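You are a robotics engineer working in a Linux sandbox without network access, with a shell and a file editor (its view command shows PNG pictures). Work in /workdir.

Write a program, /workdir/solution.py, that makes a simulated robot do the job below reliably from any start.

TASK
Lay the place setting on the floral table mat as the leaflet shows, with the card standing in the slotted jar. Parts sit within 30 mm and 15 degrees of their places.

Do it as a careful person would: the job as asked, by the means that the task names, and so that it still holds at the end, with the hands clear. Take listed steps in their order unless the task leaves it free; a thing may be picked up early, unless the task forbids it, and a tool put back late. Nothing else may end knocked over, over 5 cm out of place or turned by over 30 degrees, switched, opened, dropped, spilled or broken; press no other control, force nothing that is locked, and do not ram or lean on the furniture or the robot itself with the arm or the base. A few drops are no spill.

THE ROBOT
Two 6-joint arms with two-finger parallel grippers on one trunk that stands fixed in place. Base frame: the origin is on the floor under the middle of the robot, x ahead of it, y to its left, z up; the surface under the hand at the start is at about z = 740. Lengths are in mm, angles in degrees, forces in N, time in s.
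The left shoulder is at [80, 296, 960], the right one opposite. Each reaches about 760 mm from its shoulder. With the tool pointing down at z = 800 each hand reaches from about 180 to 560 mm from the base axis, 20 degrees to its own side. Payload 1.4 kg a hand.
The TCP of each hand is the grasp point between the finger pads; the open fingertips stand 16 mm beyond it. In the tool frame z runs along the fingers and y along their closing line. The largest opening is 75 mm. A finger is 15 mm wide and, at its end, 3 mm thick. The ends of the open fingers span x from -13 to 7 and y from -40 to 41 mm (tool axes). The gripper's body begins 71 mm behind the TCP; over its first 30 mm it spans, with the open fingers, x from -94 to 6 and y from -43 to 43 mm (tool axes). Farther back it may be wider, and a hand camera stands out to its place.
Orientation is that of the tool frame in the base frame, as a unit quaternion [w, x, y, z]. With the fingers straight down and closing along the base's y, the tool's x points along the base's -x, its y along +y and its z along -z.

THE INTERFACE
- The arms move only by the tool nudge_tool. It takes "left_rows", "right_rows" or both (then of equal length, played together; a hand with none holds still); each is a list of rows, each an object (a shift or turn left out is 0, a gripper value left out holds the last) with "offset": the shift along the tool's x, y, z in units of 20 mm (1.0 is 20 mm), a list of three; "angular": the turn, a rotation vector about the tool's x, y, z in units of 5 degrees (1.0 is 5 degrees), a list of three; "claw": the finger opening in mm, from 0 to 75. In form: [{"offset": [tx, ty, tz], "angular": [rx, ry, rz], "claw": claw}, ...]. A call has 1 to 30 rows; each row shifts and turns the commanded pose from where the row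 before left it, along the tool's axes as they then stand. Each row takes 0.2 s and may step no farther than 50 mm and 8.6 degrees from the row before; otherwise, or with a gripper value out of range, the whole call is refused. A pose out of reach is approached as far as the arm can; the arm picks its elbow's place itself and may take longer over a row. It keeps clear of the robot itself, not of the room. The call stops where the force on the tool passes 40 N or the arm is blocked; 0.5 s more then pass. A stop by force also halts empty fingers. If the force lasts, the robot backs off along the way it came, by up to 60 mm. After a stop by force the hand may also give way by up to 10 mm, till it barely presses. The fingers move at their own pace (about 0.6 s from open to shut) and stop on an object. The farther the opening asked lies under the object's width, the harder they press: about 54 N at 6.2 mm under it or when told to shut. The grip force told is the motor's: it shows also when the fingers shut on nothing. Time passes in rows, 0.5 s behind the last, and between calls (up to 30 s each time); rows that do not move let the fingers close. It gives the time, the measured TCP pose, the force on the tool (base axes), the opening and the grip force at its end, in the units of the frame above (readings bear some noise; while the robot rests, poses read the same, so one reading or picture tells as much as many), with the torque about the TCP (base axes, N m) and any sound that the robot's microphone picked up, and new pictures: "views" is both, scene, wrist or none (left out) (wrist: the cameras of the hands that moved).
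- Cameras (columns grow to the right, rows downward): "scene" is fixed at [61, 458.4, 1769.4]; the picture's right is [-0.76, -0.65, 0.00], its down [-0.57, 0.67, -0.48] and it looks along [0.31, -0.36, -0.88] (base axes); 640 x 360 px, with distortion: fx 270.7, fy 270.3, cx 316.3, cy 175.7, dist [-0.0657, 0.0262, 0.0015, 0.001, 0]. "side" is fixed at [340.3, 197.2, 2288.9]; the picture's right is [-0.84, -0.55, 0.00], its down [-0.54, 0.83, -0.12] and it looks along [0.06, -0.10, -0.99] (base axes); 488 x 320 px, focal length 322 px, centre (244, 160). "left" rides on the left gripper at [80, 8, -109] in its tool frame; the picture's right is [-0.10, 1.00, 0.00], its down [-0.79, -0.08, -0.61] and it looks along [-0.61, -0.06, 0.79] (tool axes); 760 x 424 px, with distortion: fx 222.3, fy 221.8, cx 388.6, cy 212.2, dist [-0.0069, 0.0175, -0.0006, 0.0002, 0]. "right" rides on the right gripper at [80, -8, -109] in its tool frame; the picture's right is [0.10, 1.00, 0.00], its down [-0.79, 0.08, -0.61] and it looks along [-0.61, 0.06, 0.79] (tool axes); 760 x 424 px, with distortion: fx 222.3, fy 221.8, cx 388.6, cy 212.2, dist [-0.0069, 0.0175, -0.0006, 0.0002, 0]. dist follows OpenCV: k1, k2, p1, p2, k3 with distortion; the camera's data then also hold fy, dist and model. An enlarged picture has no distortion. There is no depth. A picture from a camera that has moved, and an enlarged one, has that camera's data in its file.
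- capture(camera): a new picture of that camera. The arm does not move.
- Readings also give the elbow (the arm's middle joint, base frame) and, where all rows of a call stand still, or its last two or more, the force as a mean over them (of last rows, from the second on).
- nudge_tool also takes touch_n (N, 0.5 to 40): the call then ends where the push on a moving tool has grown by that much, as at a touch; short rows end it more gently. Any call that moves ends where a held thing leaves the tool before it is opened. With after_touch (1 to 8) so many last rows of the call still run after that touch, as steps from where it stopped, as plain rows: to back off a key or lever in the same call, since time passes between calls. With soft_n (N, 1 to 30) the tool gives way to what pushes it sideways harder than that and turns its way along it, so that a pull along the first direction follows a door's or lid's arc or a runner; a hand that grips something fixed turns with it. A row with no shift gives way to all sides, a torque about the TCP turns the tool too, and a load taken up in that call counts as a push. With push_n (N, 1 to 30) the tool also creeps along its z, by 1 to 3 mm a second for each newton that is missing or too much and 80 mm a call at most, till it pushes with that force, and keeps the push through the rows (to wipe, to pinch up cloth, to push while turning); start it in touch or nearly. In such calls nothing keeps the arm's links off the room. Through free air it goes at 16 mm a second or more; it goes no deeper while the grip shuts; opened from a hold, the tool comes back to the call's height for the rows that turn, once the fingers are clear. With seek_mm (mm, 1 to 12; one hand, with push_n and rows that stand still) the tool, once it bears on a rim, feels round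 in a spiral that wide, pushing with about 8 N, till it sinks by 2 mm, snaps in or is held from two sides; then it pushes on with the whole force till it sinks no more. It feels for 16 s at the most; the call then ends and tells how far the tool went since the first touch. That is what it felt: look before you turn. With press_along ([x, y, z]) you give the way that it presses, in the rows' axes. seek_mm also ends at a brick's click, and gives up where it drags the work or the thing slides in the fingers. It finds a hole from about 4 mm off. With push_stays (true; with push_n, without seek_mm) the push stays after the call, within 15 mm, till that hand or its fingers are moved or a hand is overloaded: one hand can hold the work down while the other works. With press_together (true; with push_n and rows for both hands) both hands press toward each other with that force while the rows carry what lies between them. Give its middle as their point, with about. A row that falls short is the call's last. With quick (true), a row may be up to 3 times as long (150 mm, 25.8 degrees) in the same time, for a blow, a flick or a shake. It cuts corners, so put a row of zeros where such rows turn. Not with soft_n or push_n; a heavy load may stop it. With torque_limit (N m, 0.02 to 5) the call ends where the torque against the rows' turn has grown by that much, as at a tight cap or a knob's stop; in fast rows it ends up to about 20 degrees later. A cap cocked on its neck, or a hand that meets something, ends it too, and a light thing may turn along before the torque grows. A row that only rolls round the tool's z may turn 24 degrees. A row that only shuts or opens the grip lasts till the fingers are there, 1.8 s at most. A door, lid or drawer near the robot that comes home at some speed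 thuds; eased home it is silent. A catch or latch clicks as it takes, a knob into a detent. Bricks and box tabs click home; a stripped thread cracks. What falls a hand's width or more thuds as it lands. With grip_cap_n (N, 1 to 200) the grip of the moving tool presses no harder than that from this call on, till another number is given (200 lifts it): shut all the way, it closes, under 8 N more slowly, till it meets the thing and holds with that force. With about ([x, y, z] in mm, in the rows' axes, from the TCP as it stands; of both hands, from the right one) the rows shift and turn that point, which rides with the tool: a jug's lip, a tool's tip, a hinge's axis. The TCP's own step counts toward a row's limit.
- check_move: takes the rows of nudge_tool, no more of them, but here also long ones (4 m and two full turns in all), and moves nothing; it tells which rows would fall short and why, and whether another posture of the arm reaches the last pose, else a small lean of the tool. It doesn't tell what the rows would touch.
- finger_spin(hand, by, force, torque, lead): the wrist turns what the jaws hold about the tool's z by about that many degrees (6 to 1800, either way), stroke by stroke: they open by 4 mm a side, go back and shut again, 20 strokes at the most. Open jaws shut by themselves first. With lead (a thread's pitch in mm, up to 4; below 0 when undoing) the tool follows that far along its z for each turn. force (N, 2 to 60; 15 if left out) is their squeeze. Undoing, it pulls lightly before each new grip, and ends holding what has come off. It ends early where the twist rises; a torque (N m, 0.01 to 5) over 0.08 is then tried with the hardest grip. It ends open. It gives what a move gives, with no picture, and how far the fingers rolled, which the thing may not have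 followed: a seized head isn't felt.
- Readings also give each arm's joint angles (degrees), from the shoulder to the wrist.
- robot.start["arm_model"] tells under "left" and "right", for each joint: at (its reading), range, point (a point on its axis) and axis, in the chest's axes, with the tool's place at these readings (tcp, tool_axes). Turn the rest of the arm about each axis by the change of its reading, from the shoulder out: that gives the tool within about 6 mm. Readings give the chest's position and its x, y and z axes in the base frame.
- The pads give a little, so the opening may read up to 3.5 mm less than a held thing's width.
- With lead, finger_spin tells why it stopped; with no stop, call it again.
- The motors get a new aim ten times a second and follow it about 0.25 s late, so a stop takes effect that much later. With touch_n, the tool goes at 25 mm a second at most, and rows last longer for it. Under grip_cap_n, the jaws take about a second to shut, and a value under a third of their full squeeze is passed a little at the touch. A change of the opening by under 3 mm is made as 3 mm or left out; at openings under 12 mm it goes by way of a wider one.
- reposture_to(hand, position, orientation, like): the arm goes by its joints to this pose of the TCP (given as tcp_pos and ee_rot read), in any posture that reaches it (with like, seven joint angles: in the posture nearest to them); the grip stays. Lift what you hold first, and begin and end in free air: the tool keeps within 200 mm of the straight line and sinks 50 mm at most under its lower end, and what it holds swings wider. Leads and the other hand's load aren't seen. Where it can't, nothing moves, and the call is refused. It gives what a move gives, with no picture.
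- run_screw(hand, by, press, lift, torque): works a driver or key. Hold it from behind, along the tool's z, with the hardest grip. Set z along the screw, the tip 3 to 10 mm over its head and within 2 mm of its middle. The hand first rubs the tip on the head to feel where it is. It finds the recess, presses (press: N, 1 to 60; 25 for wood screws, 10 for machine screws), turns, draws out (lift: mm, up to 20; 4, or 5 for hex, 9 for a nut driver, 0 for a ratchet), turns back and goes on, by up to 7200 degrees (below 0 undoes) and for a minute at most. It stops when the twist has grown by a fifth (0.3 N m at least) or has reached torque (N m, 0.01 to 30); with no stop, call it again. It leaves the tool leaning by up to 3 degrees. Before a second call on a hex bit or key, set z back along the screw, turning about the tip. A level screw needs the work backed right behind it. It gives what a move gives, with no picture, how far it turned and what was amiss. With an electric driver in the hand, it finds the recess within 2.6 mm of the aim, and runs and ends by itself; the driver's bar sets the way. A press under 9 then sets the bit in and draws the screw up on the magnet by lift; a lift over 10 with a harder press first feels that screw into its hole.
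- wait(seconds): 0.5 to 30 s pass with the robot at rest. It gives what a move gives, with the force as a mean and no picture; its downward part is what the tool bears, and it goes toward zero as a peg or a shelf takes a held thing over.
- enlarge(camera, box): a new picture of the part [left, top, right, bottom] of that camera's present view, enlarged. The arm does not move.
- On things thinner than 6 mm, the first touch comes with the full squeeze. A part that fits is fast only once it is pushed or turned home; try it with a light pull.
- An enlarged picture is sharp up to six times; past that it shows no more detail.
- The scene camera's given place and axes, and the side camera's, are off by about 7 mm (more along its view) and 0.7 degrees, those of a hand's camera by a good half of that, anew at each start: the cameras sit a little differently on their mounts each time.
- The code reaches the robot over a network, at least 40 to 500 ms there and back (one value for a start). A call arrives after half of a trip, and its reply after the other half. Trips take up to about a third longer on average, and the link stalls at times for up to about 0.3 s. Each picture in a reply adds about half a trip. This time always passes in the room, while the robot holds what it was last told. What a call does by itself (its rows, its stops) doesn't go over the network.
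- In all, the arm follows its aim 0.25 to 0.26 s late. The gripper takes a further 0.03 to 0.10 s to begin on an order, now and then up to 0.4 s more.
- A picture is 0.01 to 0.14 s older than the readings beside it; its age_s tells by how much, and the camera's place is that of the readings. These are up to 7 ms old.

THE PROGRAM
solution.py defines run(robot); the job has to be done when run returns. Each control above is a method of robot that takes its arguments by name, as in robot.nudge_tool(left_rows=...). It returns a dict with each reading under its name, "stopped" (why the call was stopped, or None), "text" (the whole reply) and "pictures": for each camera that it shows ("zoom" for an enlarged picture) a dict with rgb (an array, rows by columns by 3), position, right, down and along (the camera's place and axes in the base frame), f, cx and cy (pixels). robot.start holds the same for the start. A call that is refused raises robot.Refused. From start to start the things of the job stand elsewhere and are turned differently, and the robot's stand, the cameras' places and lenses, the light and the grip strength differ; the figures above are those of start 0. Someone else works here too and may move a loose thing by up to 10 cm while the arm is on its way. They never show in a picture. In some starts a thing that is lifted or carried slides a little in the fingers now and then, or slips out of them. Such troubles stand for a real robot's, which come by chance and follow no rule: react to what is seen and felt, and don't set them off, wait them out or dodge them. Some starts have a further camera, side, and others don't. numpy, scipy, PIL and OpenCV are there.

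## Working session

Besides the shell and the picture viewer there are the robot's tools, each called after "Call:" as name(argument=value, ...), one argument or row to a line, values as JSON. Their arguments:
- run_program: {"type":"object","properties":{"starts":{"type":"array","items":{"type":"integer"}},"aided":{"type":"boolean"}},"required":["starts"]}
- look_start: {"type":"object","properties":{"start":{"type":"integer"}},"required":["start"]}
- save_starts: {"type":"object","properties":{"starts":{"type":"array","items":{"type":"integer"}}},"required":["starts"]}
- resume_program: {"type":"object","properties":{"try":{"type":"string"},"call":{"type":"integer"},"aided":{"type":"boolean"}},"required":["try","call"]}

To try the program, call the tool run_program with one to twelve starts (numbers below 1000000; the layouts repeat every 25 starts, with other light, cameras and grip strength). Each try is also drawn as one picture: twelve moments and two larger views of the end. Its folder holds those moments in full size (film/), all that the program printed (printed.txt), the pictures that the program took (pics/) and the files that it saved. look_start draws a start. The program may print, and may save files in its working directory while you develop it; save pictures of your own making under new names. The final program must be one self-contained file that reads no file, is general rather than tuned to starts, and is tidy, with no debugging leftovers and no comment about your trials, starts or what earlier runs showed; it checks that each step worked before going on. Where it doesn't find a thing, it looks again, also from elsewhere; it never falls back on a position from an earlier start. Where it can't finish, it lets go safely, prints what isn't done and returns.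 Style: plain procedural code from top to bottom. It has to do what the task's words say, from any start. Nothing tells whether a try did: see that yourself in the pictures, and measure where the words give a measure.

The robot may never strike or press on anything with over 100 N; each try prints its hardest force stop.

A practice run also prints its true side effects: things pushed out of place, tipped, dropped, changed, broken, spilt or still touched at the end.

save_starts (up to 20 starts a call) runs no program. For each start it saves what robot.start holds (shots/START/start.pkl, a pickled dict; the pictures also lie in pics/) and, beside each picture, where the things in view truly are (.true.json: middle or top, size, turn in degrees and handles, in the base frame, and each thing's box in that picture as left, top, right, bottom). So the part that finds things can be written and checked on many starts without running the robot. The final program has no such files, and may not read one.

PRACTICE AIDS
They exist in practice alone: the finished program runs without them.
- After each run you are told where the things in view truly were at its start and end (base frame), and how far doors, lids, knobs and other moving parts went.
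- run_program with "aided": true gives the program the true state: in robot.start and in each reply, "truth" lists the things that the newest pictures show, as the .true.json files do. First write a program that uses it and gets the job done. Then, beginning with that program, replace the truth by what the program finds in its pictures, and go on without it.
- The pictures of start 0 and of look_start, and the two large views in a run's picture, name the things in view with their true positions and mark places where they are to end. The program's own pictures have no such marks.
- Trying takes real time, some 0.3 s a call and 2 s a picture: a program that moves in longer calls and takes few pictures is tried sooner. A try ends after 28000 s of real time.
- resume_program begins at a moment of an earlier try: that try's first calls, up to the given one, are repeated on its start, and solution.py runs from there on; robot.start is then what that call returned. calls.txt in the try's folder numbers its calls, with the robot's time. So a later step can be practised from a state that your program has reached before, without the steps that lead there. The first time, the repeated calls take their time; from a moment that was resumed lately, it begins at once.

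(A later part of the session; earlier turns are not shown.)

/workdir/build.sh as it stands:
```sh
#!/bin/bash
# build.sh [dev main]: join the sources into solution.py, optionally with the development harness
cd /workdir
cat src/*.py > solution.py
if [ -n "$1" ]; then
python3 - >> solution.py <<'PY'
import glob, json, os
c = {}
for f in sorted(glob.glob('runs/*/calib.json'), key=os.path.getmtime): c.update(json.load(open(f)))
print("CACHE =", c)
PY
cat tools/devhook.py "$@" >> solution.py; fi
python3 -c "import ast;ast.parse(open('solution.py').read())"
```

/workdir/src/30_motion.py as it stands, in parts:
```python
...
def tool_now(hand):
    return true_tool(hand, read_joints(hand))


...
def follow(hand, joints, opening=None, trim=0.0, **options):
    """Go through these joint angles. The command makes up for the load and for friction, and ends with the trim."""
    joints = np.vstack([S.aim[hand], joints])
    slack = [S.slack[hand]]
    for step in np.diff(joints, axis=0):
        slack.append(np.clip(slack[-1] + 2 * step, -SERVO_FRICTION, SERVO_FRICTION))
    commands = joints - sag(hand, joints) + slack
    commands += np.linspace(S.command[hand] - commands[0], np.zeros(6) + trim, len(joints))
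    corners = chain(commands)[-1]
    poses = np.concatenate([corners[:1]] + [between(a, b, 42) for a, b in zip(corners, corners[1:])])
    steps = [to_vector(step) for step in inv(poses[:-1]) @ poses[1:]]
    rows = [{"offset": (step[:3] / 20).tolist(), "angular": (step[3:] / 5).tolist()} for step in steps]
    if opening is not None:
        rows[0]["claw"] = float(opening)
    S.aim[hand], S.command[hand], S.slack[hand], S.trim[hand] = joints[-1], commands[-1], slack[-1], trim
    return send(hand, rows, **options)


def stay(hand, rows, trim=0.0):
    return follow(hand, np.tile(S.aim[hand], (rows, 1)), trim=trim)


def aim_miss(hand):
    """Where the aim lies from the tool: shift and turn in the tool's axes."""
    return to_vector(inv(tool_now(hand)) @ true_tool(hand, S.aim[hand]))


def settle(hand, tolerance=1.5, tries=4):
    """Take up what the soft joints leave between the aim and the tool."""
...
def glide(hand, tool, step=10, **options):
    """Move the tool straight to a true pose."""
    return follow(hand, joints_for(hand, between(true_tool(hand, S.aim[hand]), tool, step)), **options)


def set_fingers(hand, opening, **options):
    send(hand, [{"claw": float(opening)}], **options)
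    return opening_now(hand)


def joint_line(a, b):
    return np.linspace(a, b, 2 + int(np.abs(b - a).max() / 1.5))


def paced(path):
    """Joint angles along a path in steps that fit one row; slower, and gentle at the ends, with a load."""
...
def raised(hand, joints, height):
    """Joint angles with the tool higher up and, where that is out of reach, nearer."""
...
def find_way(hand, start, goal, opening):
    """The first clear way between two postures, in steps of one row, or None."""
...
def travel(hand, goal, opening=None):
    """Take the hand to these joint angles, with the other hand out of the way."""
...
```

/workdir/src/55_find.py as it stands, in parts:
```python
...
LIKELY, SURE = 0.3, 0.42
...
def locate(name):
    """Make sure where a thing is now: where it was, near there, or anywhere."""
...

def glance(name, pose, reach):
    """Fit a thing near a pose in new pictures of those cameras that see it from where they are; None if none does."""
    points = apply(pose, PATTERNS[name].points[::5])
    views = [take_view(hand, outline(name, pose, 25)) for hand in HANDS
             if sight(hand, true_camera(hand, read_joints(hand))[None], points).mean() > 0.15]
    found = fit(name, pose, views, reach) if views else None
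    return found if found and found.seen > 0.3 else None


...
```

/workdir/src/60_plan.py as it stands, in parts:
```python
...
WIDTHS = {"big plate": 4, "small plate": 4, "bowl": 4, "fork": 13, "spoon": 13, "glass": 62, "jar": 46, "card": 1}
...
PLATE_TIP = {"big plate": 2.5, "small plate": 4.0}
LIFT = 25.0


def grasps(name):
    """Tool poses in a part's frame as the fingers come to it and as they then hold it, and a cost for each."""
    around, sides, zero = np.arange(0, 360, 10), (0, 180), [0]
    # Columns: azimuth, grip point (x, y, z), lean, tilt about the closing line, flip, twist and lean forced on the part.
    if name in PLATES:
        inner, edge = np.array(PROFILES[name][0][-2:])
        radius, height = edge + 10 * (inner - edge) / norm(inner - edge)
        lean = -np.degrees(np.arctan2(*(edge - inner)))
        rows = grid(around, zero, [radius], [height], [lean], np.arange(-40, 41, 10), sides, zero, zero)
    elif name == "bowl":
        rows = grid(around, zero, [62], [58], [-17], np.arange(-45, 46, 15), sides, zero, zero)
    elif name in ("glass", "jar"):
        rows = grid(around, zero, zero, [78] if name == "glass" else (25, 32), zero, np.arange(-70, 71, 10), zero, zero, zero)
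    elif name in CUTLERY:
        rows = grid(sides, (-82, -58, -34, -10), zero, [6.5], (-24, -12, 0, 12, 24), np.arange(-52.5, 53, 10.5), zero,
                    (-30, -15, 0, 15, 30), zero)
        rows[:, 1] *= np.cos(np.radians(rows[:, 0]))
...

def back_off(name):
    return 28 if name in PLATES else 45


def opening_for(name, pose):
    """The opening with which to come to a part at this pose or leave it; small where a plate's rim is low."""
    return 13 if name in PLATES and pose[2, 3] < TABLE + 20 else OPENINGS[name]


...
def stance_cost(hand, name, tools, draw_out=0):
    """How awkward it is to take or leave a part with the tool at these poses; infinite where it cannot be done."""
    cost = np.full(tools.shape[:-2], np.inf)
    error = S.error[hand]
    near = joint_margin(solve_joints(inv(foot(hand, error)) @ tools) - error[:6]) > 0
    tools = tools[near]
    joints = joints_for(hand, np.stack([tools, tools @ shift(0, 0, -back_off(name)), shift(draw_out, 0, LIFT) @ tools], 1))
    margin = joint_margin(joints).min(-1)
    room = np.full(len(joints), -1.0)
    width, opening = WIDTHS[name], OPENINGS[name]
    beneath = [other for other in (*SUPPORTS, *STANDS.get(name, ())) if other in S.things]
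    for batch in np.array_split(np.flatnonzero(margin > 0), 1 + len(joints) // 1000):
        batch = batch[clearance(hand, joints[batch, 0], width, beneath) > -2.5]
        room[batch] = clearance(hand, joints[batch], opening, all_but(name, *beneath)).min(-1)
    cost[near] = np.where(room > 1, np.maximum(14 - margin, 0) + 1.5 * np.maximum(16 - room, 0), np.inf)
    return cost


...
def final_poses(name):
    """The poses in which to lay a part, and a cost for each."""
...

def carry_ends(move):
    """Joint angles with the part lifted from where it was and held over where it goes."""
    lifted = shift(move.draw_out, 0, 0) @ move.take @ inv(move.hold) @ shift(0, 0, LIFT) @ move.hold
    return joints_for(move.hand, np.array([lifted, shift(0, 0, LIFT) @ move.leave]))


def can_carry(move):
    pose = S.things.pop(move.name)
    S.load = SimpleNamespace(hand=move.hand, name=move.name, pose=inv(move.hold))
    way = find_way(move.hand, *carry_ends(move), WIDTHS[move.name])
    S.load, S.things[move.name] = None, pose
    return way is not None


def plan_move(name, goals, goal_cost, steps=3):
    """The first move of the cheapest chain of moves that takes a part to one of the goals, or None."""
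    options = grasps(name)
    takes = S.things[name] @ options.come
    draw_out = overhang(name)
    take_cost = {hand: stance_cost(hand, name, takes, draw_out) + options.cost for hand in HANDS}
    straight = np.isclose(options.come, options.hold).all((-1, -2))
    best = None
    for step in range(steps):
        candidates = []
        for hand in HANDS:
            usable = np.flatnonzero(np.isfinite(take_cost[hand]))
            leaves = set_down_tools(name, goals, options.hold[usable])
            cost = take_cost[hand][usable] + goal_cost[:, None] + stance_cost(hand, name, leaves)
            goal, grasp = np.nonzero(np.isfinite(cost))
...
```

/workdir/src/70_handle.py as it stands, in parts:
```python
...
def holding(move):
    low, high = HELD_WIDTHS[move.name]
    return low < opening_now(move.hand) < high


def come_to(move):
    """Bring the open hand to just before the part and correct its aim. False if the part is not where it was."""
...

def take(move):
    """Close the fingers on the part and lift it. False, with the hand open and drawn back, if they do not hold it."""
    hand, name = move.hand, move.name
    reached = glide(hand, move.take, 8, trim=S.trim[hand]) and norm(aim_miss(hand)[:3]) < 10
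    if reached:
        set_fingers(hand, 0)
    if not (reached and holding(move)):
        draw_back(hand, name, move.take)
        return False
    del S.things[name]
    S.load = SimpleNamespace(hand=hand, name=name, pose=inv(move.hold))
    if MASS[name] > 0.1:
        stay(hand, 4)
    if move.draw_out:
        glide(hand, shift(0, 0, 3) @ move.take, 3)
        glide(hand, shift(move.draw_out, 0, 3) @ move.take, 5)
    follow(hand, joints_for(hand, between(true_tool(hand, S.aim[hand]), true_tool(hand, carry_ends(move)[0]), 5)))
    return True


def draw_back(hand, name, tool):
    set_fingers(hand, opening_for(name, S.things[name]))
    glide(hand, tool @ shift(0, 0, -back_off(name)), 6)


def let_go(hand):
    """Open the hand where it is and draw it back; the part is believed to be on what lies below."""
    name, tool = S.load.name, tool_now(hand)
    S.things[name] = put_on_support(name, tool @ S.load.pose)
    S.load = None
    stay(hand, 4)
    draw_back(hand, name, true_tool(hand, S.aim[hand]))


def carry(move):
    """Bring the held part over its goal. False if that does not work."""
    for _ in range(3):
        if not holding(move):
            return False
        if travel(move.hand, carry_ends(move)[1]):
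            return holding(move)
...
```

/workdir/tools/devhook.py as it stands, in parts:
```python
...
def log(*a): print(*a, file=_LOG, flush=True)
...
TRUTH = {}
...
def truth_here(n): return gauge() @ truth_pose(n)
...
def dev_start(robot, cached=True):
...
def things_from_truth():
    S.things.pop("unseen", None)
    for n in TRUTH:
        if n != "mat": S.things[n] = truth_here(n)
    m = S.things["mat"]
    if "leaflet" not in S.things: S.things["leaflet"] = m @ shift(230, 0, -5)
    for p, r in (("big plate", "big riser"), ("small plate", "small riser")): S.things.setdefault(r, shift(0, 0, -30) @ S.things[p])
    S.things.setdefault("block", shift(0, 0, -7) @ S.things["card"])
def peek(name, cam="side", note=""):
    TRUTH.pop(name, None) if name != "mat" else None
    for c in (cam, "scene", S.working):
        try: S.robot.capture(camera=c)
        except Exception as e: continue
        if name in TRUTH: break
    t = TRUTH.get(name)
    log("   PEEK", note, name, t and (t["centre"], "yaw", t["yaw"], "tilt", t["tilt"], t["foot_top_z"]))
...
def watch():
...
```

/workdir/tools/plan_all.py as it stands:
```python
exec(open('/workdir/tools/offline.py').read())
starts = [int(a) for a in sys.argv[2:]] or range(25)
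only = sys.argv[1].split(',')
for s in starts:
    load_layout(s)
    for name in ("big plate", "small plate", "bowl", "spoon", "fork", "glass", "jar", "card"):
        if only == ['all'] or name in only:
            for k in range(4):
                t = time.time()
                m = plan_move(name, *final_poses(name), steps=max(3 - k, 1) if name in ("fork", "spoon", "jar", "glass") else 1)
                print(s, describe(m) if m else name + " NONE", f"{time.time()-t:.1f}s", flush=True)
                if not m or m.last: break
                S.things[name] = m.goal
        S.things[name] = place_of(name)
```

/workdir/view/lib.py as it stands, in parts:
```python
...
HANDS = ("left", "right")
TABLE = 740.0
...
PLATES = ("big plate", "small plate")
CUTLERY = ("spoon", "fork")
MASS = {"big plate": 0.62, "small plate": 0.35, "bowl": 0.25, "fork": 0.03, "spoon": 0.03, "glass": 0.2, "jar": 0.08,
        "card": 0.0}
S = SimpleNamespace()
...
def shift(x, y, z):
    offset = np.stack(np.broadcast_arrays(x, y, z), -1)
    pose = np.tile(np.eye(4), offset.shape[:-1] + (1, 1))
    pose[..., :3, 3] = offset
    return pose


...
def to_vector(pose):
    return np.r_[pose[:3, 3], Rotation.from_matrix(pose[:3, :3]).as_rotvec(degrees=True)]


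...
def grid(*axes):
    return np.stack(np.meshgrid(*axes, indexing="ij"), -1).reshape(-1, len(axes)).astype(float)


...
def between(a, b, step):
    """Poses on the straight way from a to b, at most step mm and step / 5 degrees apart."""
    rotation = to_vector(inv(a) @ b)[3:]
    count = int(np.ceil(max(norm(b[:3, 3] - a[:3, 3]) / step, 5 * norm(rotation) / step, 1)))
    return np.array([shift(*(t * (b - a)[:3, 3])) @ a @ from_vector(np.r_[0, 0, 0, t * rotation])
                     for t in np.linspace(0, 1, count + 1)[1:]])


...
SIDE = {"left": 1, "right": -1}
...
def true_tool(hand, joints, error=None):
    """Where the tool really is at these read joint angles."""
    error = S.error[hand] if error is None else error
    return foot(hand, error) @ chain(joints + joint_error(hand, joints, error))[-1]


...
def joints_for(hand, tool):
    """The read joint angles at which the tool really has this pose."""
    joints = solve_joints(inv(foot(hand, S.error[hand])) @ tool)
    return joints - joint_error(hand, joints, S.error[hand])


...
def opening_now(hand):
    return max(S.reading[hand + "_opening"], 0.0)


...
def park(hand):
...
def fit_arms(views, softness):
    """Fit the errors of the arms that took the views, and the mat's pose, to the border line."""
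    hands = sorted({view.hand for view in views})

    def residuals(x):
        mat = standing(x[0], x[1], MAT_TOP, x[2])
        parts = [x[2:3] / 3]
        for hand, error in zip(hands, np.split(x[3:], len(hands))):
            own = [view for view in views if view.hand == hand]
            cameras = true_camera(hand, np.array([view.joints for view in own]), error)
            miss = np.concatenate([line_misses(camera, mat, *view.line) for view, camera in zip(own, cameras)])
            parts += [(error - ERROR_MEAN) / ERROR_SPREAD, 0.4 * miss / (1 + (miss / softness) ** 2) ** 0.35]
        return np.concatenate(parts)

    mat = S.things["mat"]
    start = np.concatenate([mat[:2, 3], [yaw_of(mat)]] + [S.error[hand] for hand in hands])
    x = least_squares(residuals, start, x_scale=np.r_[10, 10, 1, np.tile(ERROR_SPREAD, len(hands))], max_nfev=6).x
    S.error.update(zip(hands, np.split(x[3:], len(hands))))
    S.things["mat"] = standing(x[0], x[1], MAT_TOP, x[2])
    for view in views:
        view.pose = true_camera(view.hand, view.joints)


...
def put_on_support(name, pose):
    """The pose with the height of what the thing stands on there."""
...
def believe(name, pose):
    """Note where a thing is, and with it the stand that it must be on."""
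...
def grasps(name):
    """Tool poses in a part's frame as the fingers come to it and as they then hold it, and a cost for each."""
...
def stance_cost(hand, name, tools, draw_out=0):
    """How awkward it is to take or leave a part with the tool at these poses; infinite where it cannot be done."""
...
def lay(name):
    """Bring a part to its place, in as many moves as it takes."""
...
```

```bash
cd /workdir && python3 - <<'E'
def sub(f,a,b,n=1):
    s=open(f).read(); assert s.count(a)>=1,(f,a); open(f,'w').write(s.replace(a,b) if n==0 else s.replace(a,b,n))
sub('src/30_motion.py','''    commands += np.linspace(S.command[hand] - commands[0], np.zeros(6) + trim, len(joints))
''','''    blend = np.minimum(np.arange(len(joints)) / min(len(joints) - 1, 3), 1)[:, None]
    commands += (1 - blend) * (S.command[hand] - commands[0]) + blend * trim
''')
P='src/60_plan.py'
sub(P,'''def back_off(name):
    return 28 if name in PLATES else 45


''','')
sub(P,'-back_off(name)','-BACK_OFF',0)
sub(P,'LIFT = 25.0\n','LIFT, BACK_OFF, PRESS = 25.0, 45.0, 7.0\n')
sub(P,'''        rows = grid(around, zero, [radius], [height], [lean], np.arange(-40, 41, 10), sides, zero, zero)''','''        skews = zero if S.things[name][2, 3] > TABLE + 20 else (0, 5)
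        rows = grid(around, zero, [radius], [height], [lean], np.arange(-40, 41, 10), sides, zero, skews)''')
sub(P,'''def carry_ends(move):
    """Joint angles with the part lifted from where it was and held over where it goes."""
    lifted = shift(move.draw_out, 0, 0) @ move.take @ inv(move.hold) @ shift(0, 0, LIFT) @ move.hold
    return joints_for(move.hand, np.array([lifted, shift(0, 0, LIFT) @ move.leave]))


def can_carry(move):
    pose = S.things.pop(move.name)
    S.load = SimpleNamespace(hand=move.hand, name=move.name, pose=inv(move.hold))
    way = find_way(move.hand, *carry_ends(move), WIDTHS[move.name])
    S.load, S.things[move.name] = None, pose
    return way is not None
''','''def can_carry(move):
    """Whether there is a way from the lifted part to over its goal; the way is noted in the move."""
    pose = S.things.pop(move.name)
    S.load = SimpleNamespace(hand=move.hand, name=move.name, pose=inv(move.hold))
    move.lifted = shift(move.draw_out, 0, 0) @ move.take @ inv(move.hold) @ shift(0, 0, LIFT) @ move.hold
    ends = joints_for(move.hand, np.array([move.lifted, shift(0, 0, LIFT) @ move.leave]))
    move.way = find_way(move.hand, *ends, WIDTHS[move.name])
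    S.load, S.things[move.name] = None, pose
    return move.way is not None
''')
H='src/70_handle.py'
s=open(H).read().replace('-back_off(name)','-BACK_OFF')
a=s.index('def take(move):')
s=s[:a]+'''def take(move):
    """Close the fingers on the part. False, with the hand open and drawn back, if they do not hold it."""
    hand, name = move.hand, move.name
    reached = glide(hand, move.take, 8, trim=S.trim[hand]) and norm(aim_miss(hand)[:3]) < 12
    if reached and name in CUTLERY:
        glide(hand, shift(0, 0, -PRESS) @ move.take, 2, trim=S.trim[hand], opening=20)
    if reached:
        set_fingers(hand, 0)
    if not (reached and holding(move)):
        draw_back(hand, name, move.take)
        return False
    del S.things[name]
    S.load = SimpleNamespace(hand=hand, name=name, pose=inv(move.hold))
    return True


def draw_back(hand, name, tool):
    set_fingers(hand, opening_for(name, S.things[name]))
    glide(hand, tool @ shift(0, 0, -BACK_OFF), 7, trim=S.trim[hand])


def let_go(hand):
    """Open the hand where it is and draw it back; the part is believed to be on what lies below."""
    name = S.load.name
    S.things[name] = put_on_support(name, tool_now(hand) @ S.load.pose)
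    S.load = None
    if MASS[name] > 0.1:
        stay(hand, 3, S.trim[hand])
    draw_back(hand, name, true_tool(hand, S.aim[hand]))


def carry(move):
    """Take up the held part's weight, lift it and bring it over its goal. False if that does not work."""
    hand = move.hand
    corners = [true_tool(hand, S.aim[hand]), move.lifted]
    if move.draw_out:
        corners[1:1] = shift([0, move.draw_out], 0, 3) @ move.take
    lift = np.concatenate([corners[:1]] * 3 + [between(a, b, 7) for a, b in zip(corners, corners[1:])])
    if follow(hand, np.vstack([joints_for(hand, lift), move.way])) and norm(aim_miss(hand)[:3]) < 20:
        return holding(move)
    for _ in range(3):
        if not holding(move):
            return False
        if travel(hand, move.way[-1]):
            return holding(move)
        follow(hand, paced(joint_line(S.aim[hand], raised(hand, S.aim[hand], 15))))
    return False


def set_down(move):
    settle(move.hand, 3)
    glide(move.hand, move.leave, 4, trim=S.trim[move.hand])


def slot_card(move):
    """Find the jar's slot from beside it and lower the card in, trying to either side until it sinks."""
    hand = move.hand
    glide(hand, shift(0, 0, LIFT) @ move.leave @ shift(0, -25 * SIDE[hand], 0))
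    found = glance("jar", S.things["jar"], 3, [hand])
    if found and found.score > LIKELY:
        S.things["jar"] = found.pose
    else:
        locate("jar")
        travel(hand, joints_for(hand, shift(0, 0, LIFT) @ final_poses("card")[0][0] @ move.hold))
    for sideways in (0, 2, -2, 4, -4, 1, -1, 6, -6):
        seated = final_poses("card")[0][0] @ shift(sideways, 0, 0) @ move.hold
        glide(hand, shift(0, 0, 20) @ seated, 6, trim=S.trim[hand])
        for _ in range(5):
            if abs(aim_miss(hand)[1]) < 0.8 and norm(aim_miss(hand)[:3]) < 3:
                break
            settle(hand, 0, 1)
        glide(hand, shift(0, 0, -3) @ seated, 2, trim=S.trim[hand])
        if (tool_now(hand) - seated)[2, 3] < 6:
            return
        glide(hand, shift(0, 0, 20) @ seated, 6, trim=S.trim[hand])


def put_back(move):
    """Return the held part to where it was taken."""
    if travel(move.hand, joints_for(move.hand, move.lifted)):
        glide(move.hand, shift(move.draw_out, 0, 3) @ move.take, 4)
        glide(move.hand, move.take, 4)


def carry_out(move):
    """Make one move. The hand ends empty, and the part is believed to be where the hand left or lost it."""
    if not come_to(move) or not take(move):
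        return
    if carry(move):
        (slot_card if move.name == "card" else set_down)(move)
    elif holding(move):
        put_back(move)
    let_go(move.hand)


'''
open(H,'w').write(s)
F='src/55_find.py'
sub(F,'def glance(name, pose, reach):','def glance(name, pose, reach, hands=HANDS):')
sub(F,'for hand in HANDS\n             if sight','for hand in hands\n             if sight')
E
time python3 tools/plan_all.py "big plate,small plate" 2>&1 | cut -c1-130
```

```text
0 big plate   r c  31 last q[ 52  78  59 -19 -48  69]->[  0  60  95  50 -66 -26] mis0 at[  42. -116.   15.] 1.0s
0 small plate l c   4 last q[-56  73  66 -22  31 -76]->[-19  46 124 -21  57 -36] mis0 at[-47.  81.  14.] 1.8s
1 big plate   r c   7 last q[ 49  63  96 -45 -38  75]->[ -5  47 140 -38 -64  35] mis0 at[ -62. -107.   15.] 0.9s
1 small plate l c   4 last q[-62  84  43 -10  27 -78]->[-16  51 110  -8  58 -32] mis0 at[-32.  88.  14.] 1.7s
2 big plate NONE 0.8s
2 small plate l c   3 last q[-49  69  74 -17  47 -62]->[-11  45 124  -7  60 -22] mis0 at[47. 81. 14.] 1.5s
3 big plate   r c  12 last q[ 43  81  47  10 -65  44]->[ -4  57 100  34 -68 -11] mis0 at[  42. -116.   15.] 1.1s
3 small plate l c   3 last q[-55  67  80 -27  38 -71]->[-18  47 125 -33  52 -48] mis0 at[16. 92. 14.] 1.5s
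4 big plate   r c  34 last q[ 48  68  85 -42 -41  66]->[-16  47 132 -16 -70   7] mis0 at[107. -62.  15.] 0.8s
4 small plate r c   9 last q[-89  53 109  64 -53 -51]->[ -8  41 131   6 -62   3] mis0 at[-72. -60.  14.] 1.2s
5 big plate   r c  18 last q[ 49  68  83 -36 -42  72]->[ -6  45 134  -8 -68  10] mis0 at[  21. -122.   15.] 1.2s
5 small plate l c   7 last q[-60  76  60 -19  31 -71]->[-18  46 122 -20  57 -32] mis0 at[60. 72. 14.] 1.6s
6 big plate   r c  22 last q[ 53  70  79 -36 -37  73]->[ 12  51 121 -21 -65  28] mis0 at[ 79. -95.  15.] 1.1s
6 small plate l c   3 last q[-50  61  94 -33  41 -68]->[ -1  40 137 -17  60 -23] mis0 at[16. 92. 14.] 1.3s
7 big plate   r c   8 last q[ 56  76  65 -29 -34  74]->[  4  47 136 -34 -65  31] mis0 at[  21. -122.   15.] 1.9s
7 small plate l c   4 last q[-56  72  67 -14  46 -63]->[-11  45 124  -7  60 -22] mis0 at[60. 72. 14.] 1.1s
8 big plate   r c  14 last q[ 56  79  57 -22 -39  71]->[  4  50 117   0 -68   9] mis0 at[ -21. -122.   15.] 0.8s
8 small plate l c   4 last q[-55  67  81 -28  35 -73]->[-11  45 124  -7  60 -22] mis0 at[16. 92. 14.] 1.5s
9 big plate NONE 0.8s
9 small plate l c   3 last q[-56  72  67 -14  46 -64]->[-19  46 124 -21  57 -36] mis0 at[32. 88. 14.] 1.4s
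10 big plate   r c  19 last q[ 57  73  72 -35 -28  77]->[  4  47 136 -34 -65  31] mis0 at[  42. -116.   15.] 1.2s
10 small plate l c   4 last q[-58  79  53 -14  33 -74]->[-11  45 124  -7  60 -22] mis0 at[-32.  88.  14.] 2.0s
11 big plate   r c  33 last q[ 51  69  79 -27 -52  65]->[  7  57 101  30 -68  -8] mis0 at[  42. -116.   15.] 0.7s
11 small plate l c   3 last q[-50  68  77 -23  42 -67]->[-11  45 124  -7  60 -22] mis0 at[32. 88. 14.] 1.6s
12 big plate   r c  33 last q[ 59  77  63 -30 -31  73]->[  4  48 132 -34 -65  30] mis0 at[  62. -107.   15.] 1.6s
12 small plate l c   3 last q[-55  65  84 -26  43 -66]->[-11  45 124  -7  60 -22] mis0 at[32. 88. 14.] 1.5s
13 big plate   r c  19 last q[ 46  72  75 -31 -51  60]->[-16  47 132 -16 -70   7] mis0 at[  21. -122.   15.] 0.9s
13 small plate r c  13 last q[-93  54 105  68 -50 -54]->[ -8  41 131   6 -62   3] mis0 at[-72. -60.  14.] 2.5s
14 big plate   r c  16 last q[ 55  72  76 -36 -29  76]->[ 13  49 137 -51 -59  46] mis0 at[ -21. -122.   15.] 1.2s
14 small plate l c   4 last q[-56  66  83 -30  34 -73]->[ -1  40 137 -17  60 -23] mis0 at[-16.  92.  14.] 1.6s
15 big plate   r c  10 last q[ 59  78  62 -27 -36  81]->[ 14  49 130 -28 -66  36] mis0 at[ -21. -122.   15.] 1.1s
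15 small plate l c   4 last q[-51  65  81 -14  53 -55]->[ -4  53 103  37  61  13] mis0 at[32. 88. 14.] 1.2s
16 big plate   r c  31 last q[ 46  81  55 -24 -51  60]->[  3  70  73  54 -73 -31] mis0 at[ 95. -79.  15.] 1.1s
16 small plate l c   4 last q[-56  77  58 -14  39 -70]->[-18  51 107   7  61 -17] mis0 at[ 0. 94. 14.] 2.0s
17 big plate   r c  14 last q[ 55  70  79 -36 -35  73]->[  4  47 136 -34 -65  31] mis0 at[  -0. -124.   15.] 0.9s
17 small plate l c   4 last q[-56  73  64 -13  46 -64]->[-11  45 124  -7  60 -22] mis0 at[16. 92. 14.] 1.1s
18 big plate   r c  23 last q[ 47  76  68 -36 -37  67]->[-14  49 130 -23 -72  12] mis0 at[ 95. -79.  15.] 0.9s
18 small plate r c   8 last q[-91  49 113  51 -60 -42]->[ -8  42 129   4 -62   1] mis0 at[-47. -81.  14.] 1.4s
19 big plate   r c   7 last q[ 52  65  92 -44 -37  72]->[  4  47 136 -34 -65  31] mis0 at[  21. -122.   15.] 0.8s
19 small plate l c   4 last q[-59  74  64 -16  41 -68]->[-11  45 124  -7  60 -22] mis0 at[32. 88. 14.] 1.0s
20 big plate   r c  19 last q[ 62  83  51 -22 -33  82]->[ 14  49 130 -28 -66  36] mis0 at[ -62. -107.   15.] 0.7s
20 small plate l c  12 last q[-52  65  83 -15  55 -58]->[ -2  41 140 -19  60 -27] mis0 at[32. 88. 14.] 1.4s
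21 big plate   r c  21 last q[ 62  84  49 -23 -18  85]->[ 13  50 125 -23 -65  31] mis0 at[ -42. -116.   15.] 1.1s
21 small plate l c   4 last q[-50  69  73 -13  51 -58]->[ -2  45 121  11  62  -4] mis0 at[60. 72. 14.] 1.2s
22 big plate   r c   4 last q[ 50  75  67 -22 -49  67]->[ -5  49 122  -2 -68  12] mis0 at[  42. -116.   15.] 0.9s
22 small plate l c   4 last q[-58  83  43  -7  37 -72]->[-16  51 110  -8  58 -32] mis0 at[ 0. 94. 14.] 1.5s
23 big plate   r c  28 last q[ 50  59 110 -59 -26  75]->[-12  55 104  24 -69 -10] mis0 at[  21. -122.   15.] 0.9s
23 small plate r c   6 last q[-78  49 113  50 -59 -36]->[ -6  54 100  37 -61 -12] mis0 at[-88. -32.  14.] 2.5s
24 big plate   r c  12 last q[ 50  66  91 -45 -36  71]->[ -6  49 131 -35 -64  31] mis0 at[  42. -116.   15.] 1.0s
24 small plate r c   4 last q[-76  52 108  54 -59 -37]->[  2  51 106  20 -62   4] mis0 at[-88. -32.  14.] 2.3s
real	1m5.715s
user	1m3.466s
sys	0m2.231s
```

```bash
cd /workdir && python3 - <<'E'
def sub(f,a,b,n=1):
    s=open(f).read(); assert s.count(a)>=1,(f,a); open(f,'w').write(s.replace(a,b) if n==0 else s.replace(a,b,n))
P='src/60_plan.py'
sub(P,'LIFT, BACK_OFF, PRESS = 25.0, 45.0, 7.0\n','LIFT, PRESS = 25.0, 7.0\n')
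sub(P,'def opening_for(','''def backed(name, tools):
    """Tool poses from which the fingers come to a part: straight back, or up the slope of a plate's rim."""
    if name not in PLATES:
        return tools @ shift(0, 0, -45)
    x, z = tools[..., 2, 0], tools[..., 2, 2]
    return tools @ shift(37 * x / np.hypot(x, z), 0, 37 * z / np.hypot(x, z))


def opening_for(''')
sub(P,'tools @ shift(0, 0, -BACK_OFF)','backed(name, tools)')
H='src/70_handle.py'
sub(H,'move.take @ shift(0, 0, -BACK_OFF)','backed(name, move.take)',0)
sub(H,'tool @ shift(0, 0, -BACK_OFF)','backed(name, tool)',0)
E
grep -n BACK_OFF src/*; time python3 tools/plan_all.py "big plate" 2>&1 | cut -c1-130
```

```text
0 big plate   r c  26 last q[ 52  78  59 -19 -48  69]->[ -2  61  93  54 -65 -30] mis0 at[  42. -116.   15.] 1.4s
1 big plate   r c   7 last q[ 49  63  96 -45 -38  75]->[ -5  47 140 -38 -64  35] mis0 at[ -62. -107.   15.] 1.2s
2 big plate   r c  52 last q[ 51  75  70 -37 -39  66]->[ 11  65  84  22 -74  -4] mis0 at[ 79. -95.  15.] 0.8s
3 big plate   r c  12 last q[ 43  81  47  10 -65  44]->[ -4  57 100  34 -68 -11] mis0 at[  42. -116.   15.] 1.1s
4 big plate   r c  26 last q[ 47  72  73 -27 -51  61]->[-17  45 135 -11 -69   5] mis0 at[107. -62.  15.] 1.1s
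5 big plate   r c  14 last q[ 49  68  83 -36 -42  72]->[ -6  45 134  -8 -68  10] mis0 at[  21. -122.   15.] 1.3s
6 big plate   r c  21 last q[ 50  78  58 -18 -48  65]->[ 15  69  71  52 -68 -17] mis0 at[ 95. -79.  15.] 1.0s
7 big plate   r c   9 last q[ 56  76  65 -29 -34  74]->[  4  47 136 -34 -65  31] mis0 at[  21. -122.   15.] 2.0s
8 big plate   r c  14 last q[ 56  79  57 -22 -39  71]->[  4  50 117   0 -68   9] mis0 at[ -21. -122.   15.] 1.1s
9 big plate   r c  34 last q[ 51  73  75 -42 -30  69]->[  4  68  75  48 -73 -26] mis0 at[  42. -116.   15.] 1.3s
10 big plate   r c  13 last q[ 60  70  80 -42 -15  79]->[  4  48 132 -34 -65  30] mis0 at[  42. -116.   15.] 1.3s
11 big plate   r c  26 last q[ 52  67  85 -32 -52  69]->[  7  67  81  64 -65 -30] mis0 at[  21. -122.   15.] 1.0s
12 big plate   r c  30 last q[ 60  74  70 -33 -30  76]->[  4  47 136 -34 -65  31] mis0 at[  42. -116.   15.] 1.7s
13 big plate   r c  14 last q[ 46  72  75 -31 -51  60]->[-16  47 132 -16 -70   7] mis0 at[  21. -122.   15.] 1.1s
14 big plate   r c   7 last q[ 54  74  70 -30 -40  78]->[ 14  49 130 -28 -66  36] mis0 at[ -42. -116.   15.] 1.4s
15 big plate   r c   7 last q[ 59  78  62 -27 -36  81]->[ 14  49 130 -28 -66  36] mis0 at[ -21. -122.   15.] 1.3s
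16 big plate   r c  17 last q[ 46  76  65 -26 -51  60]->[  1  67  78  55 -70 -32] mis0 at[ 79. -95.  15.] 1.1s
17 big plate   r c  16 last q[ 57  68  84 -40 -34  77]->[  4  47 140 -37 -64  34] mis0 at[ -21. -122.   15.] 1.0s
18 big plate   r c  23 last q[ 48  72  76 -38 -37  68]->[-16  47 132 -16 -70   7] mis0 at[ 79. -95.  15.] 1.2s
19 big plate   r c   7 last q[ 52  65  92 -44 -37  72]->[  4  47 136 -34 -65  31] mis0 at[  21. -122.   15.] 1.0s
20 big plate   r c  15 last q[ 63  79  61 -33 -11  78]->[ 13  55 112 -24 -67  28] mis0 at[ -21. -122.   15.] 1.0s
21 big plate   r c  19 last q[ 62  84  49 -23 -18  85]->[ 13  50 125 -23 -65  31] mis0 at[ -42. -116.   15.] 1.1s
22 big plate   r c   4 last q[ 50  75  67 -22 -49  67]->[ -5  49 122  -2 -68  12] mis0 at[  42. -116.   15.] 1.2s
23 big plate   r c  38 last q[ 48  61 102 -50 -38  72]->[-11  53 110  19 -68  -5] mis0 at[  21. -122.   15.] 1.0s
24 big plate   r c   9 last q[ 47  74  66 -15 -56  60]->[ -5  49 122  -2 -68  12] mis0 at[  42. -116.   15.] 1.1s
real	0m30.984s
user	0m29.272s
sys	0m1.067s
```

```bash
cd /workdir && cat > tools/main_grip.py <<'E'
def truth_locate(name):
    peek(name)
    if name in TRUTH: believe(name, shift(*S.random.normal(0, 1.2, 2), 0) @ truth_here(name))
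@guarded
def run(robot):
    global locate, glance, PRESS
    dev_start(robot); things_from_truth(); watch()
    locate, glance = truth_locate, lambda *a: None
    try: lay("big plate")
    except Unfinished as e: log(e)
    name = "spoon"; home = S.things[name].copy()
    o = grasps(name)
    for trial in range(12):
        PRESS = (7, 3, 11)[trial % 3]
        truth_locate(name)
        takes = S.things[name] @ o.come
        lean = np.degrees(np.arcsin(np.abs(o.hold[:, 2, 1]))); straight = np.isclose(o.come, o.hold).all((-1, -2))
        cost = stance_cost("left", name, takes) + o.cost + 100 * (lean < 20) + 30 * ~straight + S.random.uniform(0, 10, len(takes))
        i = cost.argmin()
        if not np.isfinite(cost[i]): log("no grasp"); break
        m = SimpleNamespace(name=name, hand="left", take=takes[i], come=o.come[i], hold=o.hold[i])
        ok = come_to(m) and take(m)
        log("TRIAL", trial, "press", PRESS, "lean", lean[i].round(), "tilt", np.degrees(np.arcsin(o.hold[i, 0, 2])).round(), "straight", straight[i], ok, opening_now("left"))
        if ok:
            glide("left", shift(0, 0, 25) @ m.take, 7); peek(name, note="lifted")
            log("   in hand", to_vector(inv(tool_now("left") @ S.load.pose) @ truth_here(name)) if name in TRUTH else None)
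            glide("left", shift(0, 0, 25) @ home @ m.hold); settle("left", 3); glide("left", home @ m.hold, 4, trim=S.trim["left"]); let_go("left")
        park("left")
E
./build.sh tools/main_grip.py
```

```text
(no output)
```

Call:
run_program(
  starts=[0,5,17,2],
  aided=true,
)

```text
start 0: the program ran to its end; ended at 309 s after 204 calls; force stops 0; side effects: none; picture: runs/019_start0/film.png
truly, at the start (base frame, mm): blue-rimmed plate middle [298.0, 396.0, 780.0], turned -97.0 degrees; small lattice plate middle [328.0, -393.0, 780.0], turned -119.0 degrees; blue floral bowl middle [601.0, -420.0, 774.0], turned -172.0 degrees; bamboo fork middle [506.0, 416.0, 764.0], turned -172.0 degrees; bamboo spoon middle [702.0, 287.0, 746.0], turned -30.0 degrees; green glass middle [587.0, -566.0, 790.0], turned 111.0 degrees; slotted jar middle [513.0, 240.0, 761.0], turned -85.0 degrees; green-edged card middle [580.0, 249.0, 774.0], turned -88.0 degrees; plate riser middle [328.0, -393.0, 755.0], turned -119.0 degrees; plate riser middle [298.0, 396.0, 755.0], turned -97.0 degrees; floral table mat middle [366.0, -50.0, 742.0], turned -90.0 degrees; card block middle [580.0, 249.0, 750.0], turned -88.0 degrees; cutlery rest middle [533.0, 417.0, 749.0], turned -82.0 degrees
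truly, at the end (base frame, mm): blue-rimmed plate middle [346.0, -49.0, 755.0], turned -101.0 degrees; small lattice plate middle [328.0, -393.0, 780.0], turned -119.0 degrees; blue floral bowl middle [601.0, -420.0, 774.0], turned -172.0 degrees; bamboo fork middle [506.0, 416.0, 764.0], turned -172.0 degrees; bamboo spoon middle [704.0, 286.0, 746.0], turned -28.0 degrees; green glass middle [587.0, -566.0, 790.0], turned 111.0 degrees; slotted jar middle [513.0, 240.0, 761.0], turned -85.0 degrees; green-edged card middle [580.0, 249.0, 774.0], turned -88.0 degrees; plate riser middle [298.0, 396.0, 755.0], turned -97.0 degrees; plate riser middle [328.0, -393.0, 755.0], turned -119.0 degrees; cutlery rest middle [533.0, 417.0, 749.0], turned -82.0 degrees; card block middle [580.0, 249.0, 750.0], turned -88.0 degrees; floral table mat middle [366.0, -50.0, 742.0], turned -90.0 degrees

start 5: the program ran to its end; ended at 280 s after 184 calls; force stops 0; side effects: none; picture: runs/019_start5/film.png
truly, at the start (base frame, mm): blue-rimmed plate middle [328.0, 353.0, 780.0], turned -96.0 degrees; small lattice plate middle [257.0, -419.0, 780.0], turned -65.0 degrees; blue floral bowl middle [513.0, -355.0, 774.0], turned 161.0 degrees; bamboo fork middle [518.0, 399.0, 764.0], turned 180.0 degrees; bamboo spoon middle [655.0, 314.0, 746.0], turned 170.0 degrees; green glass middle [692.0, -477.0, 790.0], turned 62.0 degrees; slotted jar middle [527.0, 229.0, 761.0], turned -111.0 degrees; green-edged card middle [607.0, 208.0, 774.0], turned -75.0 degrees; plate riser middle [328.0, 353.0, 755.0], turned -96.0 degrees; cutlery rest middle [545.0, 396.0, 749.0], turned -90.0 degrees; floral table mat middle [366.0, -50.0, 742.0], turned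 -90.0 degrees; card block middle [607.0, 208.0, 750.0], turned -75.0 degrees; place setting leaflet middle [721.0, -89.0, 873.0], turned -89.0 degrees
truly, at the end (base frame, mm): blue-rimmed plate middle [353.0, -49.0, 755.0], turned -122.0 degrees; small lattice plate middle [257.0, -419.0, 780.0], turned -65.0 degrees; blue floral bowl middle [513.0, -355.0, 774.0], turned 161.0 degrees; bamboo fork middle [518.0, 399.0, 764.0], turned 180.0 degrees; bamboo spoon middle [656.0, 313.0, 746.0], turned 171.0 degrees; green glass middle [692.0, -477.0, 790.0], turned 62.0 degrees; slotted jar middle [527.0, 229.0, 761.0], turned -111.0 degrees; green-edged card middle [586.0, 198.0, 774.0], turned -95.0 degrees; plate riser middle [328.0, 354.0, 755.0], turned -96.0 degrees; cutlery rest middle [545.0, 396.0, 749.0], turned -90.0 degrees; floral table mat middle [366.0, -50.0, 742.0], turned -90.0 degrees

start 17: the program ran to its end; ended at 331 s after 195 calls; force stops 0; side effects: none; picture: runs/019_start17/film.png
truly, at the start (base frame, mm): blue-rimmed plate middle [277.0, 394.0, 780.0], turned -77.0 degrees; small lattice plate middle [254.0, -368.0, 780.0], turned -97.0 degrees; blue floral bowl middle [494.0, -313.0, 774.0], turned 89.0 degrees; bamboo fork middle [512.0, 453.0, 764.0], turned 179.0 degrees; bamboo spoon middle [566.0, 453.0, 764.0], turned 179.0 degrees; green glass middle [493.0, -451.0, 790.0], turned -36.0 degrees; slotted jar middle [540.0, 316.0, 761.0], turned -176.0 degrees; green-edged card middle [710.0, 232.0, 774.0], turned -103.0 degrees; floral table mat middle [366.0, 0.0, 742.0], turned -90.0 degrees; place setting leaflet middle [721.0, -68.0, 873.0], turned -92.0 degrees; cutlery rest middle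 [539.0, 450.0, 749.0], turned -91.0 degrees
truly, at the end (base frame, mm): blue-rimmed plate middle [342.0, 2.0, 755.0], turned -90.0 degrees; small lattice plate middle [254.0, -368.0, 780.0], turned -97.0 degrees; blue floral bowl middle [494.0, -313.0, 774.0], turned 89.0 degrees; bamboo fork middle [512.0, 453.0, 764.0], turned 179.0 degrees; bamboo spoon middle [556.0, 452.0, 764.0], turned 179.0 degrees; green glass middle [493.0, -451.0, 790.0], turned -36.0 degrees; slotted jar middle [540.0, 316.0, 761.0], turned -176.0 degrees; green-edged card middle [710.0, 232.0, 774.0], turned -103.0 degrees; plate riser middle [277.0, 394.0, 755.0], turned -77.0 degrees; cutlery rest middle [539.0, 450.0, 749.0], turned -91.0 degrees

start 2: the program ran to its end; ended at 296 s after 181 calls; force stops 0; side effects: none; picture: runs/019_start2/film.png
truly, at the start (base frame, mm): blue-rimmed plate middle [266.0, 363.0, 780.0], turned -87.0 degrees; small lattice plate middle [310.0, -322.0, 780.0], turned -72.0 degrees; blue floral bowl middle [588.0, -337.0, 774.0], turned -107.0 degrees; bamboo fork middle [522.0, 501.0, 764.0], turned 180.0 degrees; bamboo spoon middle [642.0, 466.0, 746.0], turned -175.0 degrees; green glass middle [498.0, -540.0, 790.0], turned -154.0 degrees; slotted jar middle [485.0, 354.0, 761.0], turned -58.0 degrees; green-edged card middle [571.0, 299.0, 774.0], turned -97.0 degrees; plate riser middle [310.0, -322.0, 755.0], turned -72.0 degrees; card block middle [571.0, 299.0, 750.0], turned -97.0 degrees; cutlery rest middle [549.0, 498.0, 749.0], turned -90.0 degrees; floral table mat middle [366.0, 0.0, 742.0], turned -90.0 degrees; place setting leaflet middle [698.0, 16.0, 873.0], turned -87.0 degrees
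truly, at the end (base frame, mm): blue-rimmed plate middle [345.0, 14.0, 755.0], turned -80.0 degrees; small lattice plate middle [310.0, -322.0, 780.0], turned -72.0 degrees; blue floral bowl middle [588.0, -337.0, 774.0], turned -107.0 degrees; bamboo fork middle [522.0, 501.0, 764.0], turned 180.0 degrees; bamboo spoon middle [642.0, 467.0, 746.0], turned -175.0 degrees; green glass middle [498.0, -540.0, 790.0], turned -154.0 degrees; slotted jar middle [485.0, 354.0, 761.0], turned -58.0 degrees; green-edged card middle [571.0, 299.0, 774.0], turned -97.0 degrees; plate riser middle [266.0, 363.0, 755.0], turned -87.0 degrees; plate riser middle [310.0, -322.0, 755.0], turned -72.0 degrees; cutlery rest middle [549.0, 498.0, 749.0], turned -90.0 degrees; card block middle [571.0, 299.0, 750.0], turned -97.0 degrees
```

```bash
cd /workdir; for s in 0 5 17 2; do echo == $s; grep -h 'TRIAL\|in hand\|stopped\|leant\|DONE\|FAILED' runs/019_start$s/log.txt | cut -c1-200 | paste - - | cut -c1-200; done; sed -n '/plan_move/,/DONE/p' runs/019_start17/log.txt | cut -c1-160
```

```text
== 0
lay @17 big plate DONE off [  1.   1.   0. -11.] (2s)	TRIAL 0 press 7 lean 24.0 tilt 21.0 straight True True 11.9
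   in hand [-0.4 -1.9 -3.  -0.3 -2.4  2.5]	TRIAL 1 press 3 lean 24.0 tilt 21.0 straight True True 11.9
   in hand [ 0.3 -0.5 -3.2 -0.2 -1.2  2.3]	TRIAL 2 press 11 lean 24.0 tilt 21.0 straight True True 12.1
   in hand [ 2.4 -0.9 -3.2 -0.3 -1.4  1.5]	TRIAL 3 press 7 lean 24.0 tilt 21.0 straight True True 11.9
   in hand [ 1.8  0.2 -4.1 -0.2 -1.2  2.5]	TRIAL 4 press 3 lean 24.0 tilt 21.0 straight True True 11.5
   in hand [ 2.4 -1.  -3.4 -0.2 -1.5  2.5]	TRIAL 5 press 11 lean 24.0 tilt 21.0 straight True True 12.1
   in hand [ 3.1 -0.7 -3.8 -0.1 -1.4  2.5]	TRIAL 6 press 7 lean 24.0 tilt 21.0 straight True True 11.7
   in hand [ 3.3 -0.9 -4.3 -0.3 -1.7  1.5]	TRIAL 7 press 3 lean 24.0 tilt 21.0 straight True True 12.1
   in hand [ 0.8 -2.2 -3.5 -0.1 -1.2  1.4]	TRIAL 8 press 11 lean 24.0 tilt 21.0 straight True True 11.7
   in hand [ 0.8 -1.3 -3.1 -0.3 -3.5  2.3]	TRIAL 9 press 7 lean 24.0 tilt 21.0 straight True True 10.6
   in hand [  3.9  -1.4  -5.2  -0.1 -10.3   2.2]	TRIAL 10 press 3 lean 24.0 tilt 21.0 straight True True 11.5
   in hand [ 5.  -1.5 -3.8  0.  -1.3  2.4]	TRIAL 11 press 11 lean 24.0 tilt 21.0 straight True True 11.9
   in hand [ 2.7 -1.  -3.4 -0.2 -1.4  2.1]	
== 5
lay @14 big plate DONE off [  8.   1.   0. -32.] (2s)	TRIAL 0 press 7 lean 24.0 tilt -0.0 straight True True 12.0
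   in hand [ 1.4  2.4 -1.7  0.3 -2.9 -0.1]	TRIAL 1 press 3 lean 24.0 tilt -0.0 straight True True 12.0
   in hand [ 3.3  1.6 -3.3  0.3 -3.8  0.1]	TRIAL 2 press 11 lean 24.0 tilt -11.0 straight True True 11.5
   in hand [  1.5   2.9  -3.    0.3 -12.9  -0.8]	TRIAL 3 press 7 lean 24.0 tilt -11.0 straight True True 11.5
   in hand [  0.4   2.7  -1.6   0.3 -13.7  -0.9]	TRIAL 4 press 3 lean 24.0 tilt -0.0 straight True True 12.0
   in hand [ 2.3  2.4 -2.3  0.4 -5.  -0.1]	TRIAL 5 press 11 lean 24.0 tilt -0.0 straight True True 12.0
   in hand [ 0.6  1.7 -2.3  0.4 -1.8  0.8]	TRIAL 6 press 7 lean 24.0 tilt -0.0 straight True True 12.0
   in hand [ 0.2  2.2 -1.1  0.7 -2.9 -0.4]	TRIAL 7 press 3 lean 24.0 tilt -11.0 straight True False 30.0
TRIAL 8 press 11 lean 24.0 tilt -42.0 straight True True 11.5	   in hand [ 0.9  2.8 -2.3  1.  -6.8  0.9]
TRIAL 9 press 7 lean 24.0 tilt -11.0 straight True True 12.0	   in hand [-2.   1.3 -1.7  0.6 -1.8 -0. ]
TRIAL 10 press 3 lean 24.0 tilt -11.0 straight True True 12.0	   in hand [-2.7  2.3  0.2  0.6 -3.8 -0.2]
TRIAL 11 press 11 lean 24.0 tilt -0.0 straight True True 12.0	   in hand [-0.3  1.8 -2.8  0.7 -0.9 -0.3]
== 17
lay @14 big plate DONE off [-3.  2.  0. -0.] (1s)	TRIAL 0 press 7 lean 24.0 tilt -0.0 straight True True 12.5
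   in hand [ 1.1 -8.9  6.1  0.2 -0.8 -0.1]	TRIAL 1 press 3 lean 24.0 tilt -0.0 straight True True 12.5
   in hand [ 0.3 -8.7  5.7  0.3  0.3  0.1]	TRIAL 2 press 11 lean 24.0 tilt -11.0 straight True True 12.5
   in hand [ 1.8 -8.3  5.4  0.3 -1.8 -0. ]	TRIAL 3 press 7 lean 24.0 tilt -11.0 straight True True 12.5
   in hand [ 1.1 -8.4  5.4  0.3 -0.6  0.2]	TRIAL 4 press 3 lean 24.0 tilt -0.0 straight True True 12.5
   in hand [ 0.8 -7.3  5.3  0.6 -0.7 -0. ]	TRIAL 5 press 11 lean 24.0 tilt -0.0 straight True True 12.5
   in hand [ 0.9 -8.1  8.   0.4 -0.7 -0.9]	TRIAL 6 press 7 lean 24.0 tilt 11.0 straight True True 12.5
   in hand [ 3.  -9.2  5.   0.4 -0.8 -0.7]	TRIAL 7 press 3 lean 24.0 tilt -11.0 straight True True 12.5
   in hand [ 3.8 -7.2  2.1  0.4 -1.  -1.1]	TRIAL 8 press 11 lean 24.0 tilt 11.0 straight True True 12.5
   in hand [ 3.  -8.9  5.9  0.4 -2.5  0.1]	TRIAL 9 press 7 lean 24.0 tilt -10.0 straight True True 12.5
   in hand [-2.3 -7.2  5.2  0.4 -0.8 -0.1]	TRIAL 10 press 3 lean 24.0 tilt -11.0 straight True True 12.5
   in hand [ 1.  -7.8  4.3  0.4 -0.7 -0.2]	TRIAL 11 press 11 lean 24.0 tilt -0.0 straight True True 12.5
   in hand [ 2.  -9.3  6.   0.6 -0.4  0.1]	
== 2
lay @17 big plate DONE off [-0. 14.  0. 10.] (8s)	TRIAL 0 press 7 lean 24.0 tilt -0.0 straight True True 12.2
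   in hand [ 1.8 -0.4 -3.7  0.4 -0.7 -0.1]	TRIAL 1 press 3 lean 24.0 tilt -0.0 straight True True 12.2
   in hand [ 0.4 -0.7 -4.5 -0.1 -2.8 -0.2]	TRIAL 2 press 11 lean 24.0 tilt -21.0 straight True True 11.9
   in hand [-2.6 -0.1 -4.7  0.6 -2.   0.2]	TRIAL 3 press 7 lean 24.0 tilt 0.0 straight True True 11.9
   in hand [ 0.7 -0.3 -4.9  0.1 -6.  -0. ]	TRIAL 4 press 3 lean 24.0 tilt -11.0 straight True True 12.2
   in hand [ 1.4 -0.3 -3.4  0.5 -1.6 -0.8]	TRIAL 5 press 11 lean 24.0 tilt -0.0 straight True True 12.2
#90 t157 l n6 [636.4 473.9 780.6] miss [ 2.6  0.2 -3.3] q [ 23.  73.  40.  43.   7. -74.] F [-0.2, -1.0, -0.3] op 0.0 37.2  stopped in row 6 (left hand): the held thing left the tool; the commanded po
TRIAL 6 press 7 lean 24.0 tilt -11.0 straight True True 12.2	   in hand [ 1.7 -1.2 -3.7  0.2 -2.7 -0.7]
TRIAL 7 press 3 lean 24.0 tilt -11.0 straight True True 11.3	   in hand [  2.1  -0.3  -5.3   0.4 -16.9  -2. ]
TRIAL 8 press 11 lean 24.0 tilt -21.0 straight True True 11.6	   in hand [-0.4  0.3 -4.3  0.2 -5.9 -1.1]
TRIAL 9 press 7 lean 24.0 tilt -11.0 straight True True 11.3	   in hand [ -0.7   0.6  -5.2   0.3 -16.9  -1.8]
TRIAL 10 press 3 lean 24.0 tilt -11.0 straight True True 12.2	   in hand [-1.5 -0.7 -3.6  0.4 -1.   0.1]
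TRIAL 11 press 11 lean 24.0 tilt -21.0 straight True True 11.9	   in hand [-0.  -0.8 -4.1  0.6 -3.6 -0.7]
plan_move @3 big plate   r c  16 last q[ 57  67  85 -40 -34  77]->[  4  46 140 -38 -64  33] mis0 at[ -21. -122.   15.] out25 (1s)
#4 t11 r n23 [292.4 233.6 796.5] miss [-2.9  0.3 -0.5] q [ 55.  61.  96. -44. -36.  76.] F [-2.5, -3.1, 3.2] op 24.2 0.0   
#5 t12 r n2 [295.3 234.  798. ] miss [-0.   0.7  1. ] q [ 54.  61.  95. -44. -37.  76.] F [1.4, 1.0, -0.8] op 24.2 0.2   
#6 t14 r n5 [294.  266.3 782.9] miss [ 0.6 -1.8 -1.6] q [ 57.  68.  85. -40. -34.  77.] F [-0.8, -2.6, 0.8] op 24.2 0.1   
#7 t15 r n1 [294.4 266.7 784.3] miss [ 1.  -1.5 -0.2] q [ 57.  68.  85. -41. -34.  77.] F [-0.5, -0.1, 0.7] op 3.5 52.6   
take @7 big plate True width 3.5 (0s)
#8 t22 r n30 [333.3 -77.8 793.9] miss [-1.8 45.3  0.1] q [ 13.  41. 142. -47. -60.  47.] F [1.4, 0.7, -8.4] op 3.5 53.0   
#9 t24 r n6 [ 335.7 -123.7  791.9] miss [ 0.6 -0.7 -2. ] q [  4.  39. 142. -33. -65.  33.] F [0.1, 0.2, -7.2] op 3.5 52.6   
#10 t27 r n7 [ 335.3 -123.5  767.4] miss [ 0.1 -0.4 -1.4] q [  4.  46. 141. -38. -65.  33.] F [-0.3, -1.2, -5.3] op 3.5 53.5   
#11 t28 r n3 [ 333.7 -123.   765.1] miss [-0.9 -0.6 -6. ] q [  4.  47. 140. -38. -64.  33.] F [-0.3, -2.1, 1.5] op 3.1 53.1   
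#12 t30 r n1 [ 334.  -123.5  764.7] miss [-0.6 -1.1 -6.4] q [  4.  47. 140. -37. -64.  33.] F [0.5, 0.1, -0.6] op 13.3 0.1   
#13 t32 r n6 [ 327.8 -157.3  783.3] miss [-1.  -0.9 -1.3] q [ -3.  41. 139. -15. -68.  16.] F [-1.1, 0.8, -1.4] op 13.3 0.1   
#14 capture {'camera': 'side'}
   PEEK  big plate ([342.0, 2.0, 755.0], 'yaw', -90.0, 'tilt', 0, [745.0, 765.0])
lay @14 big plate DONE off [-3.  2.  0. -0.] (1s)
```

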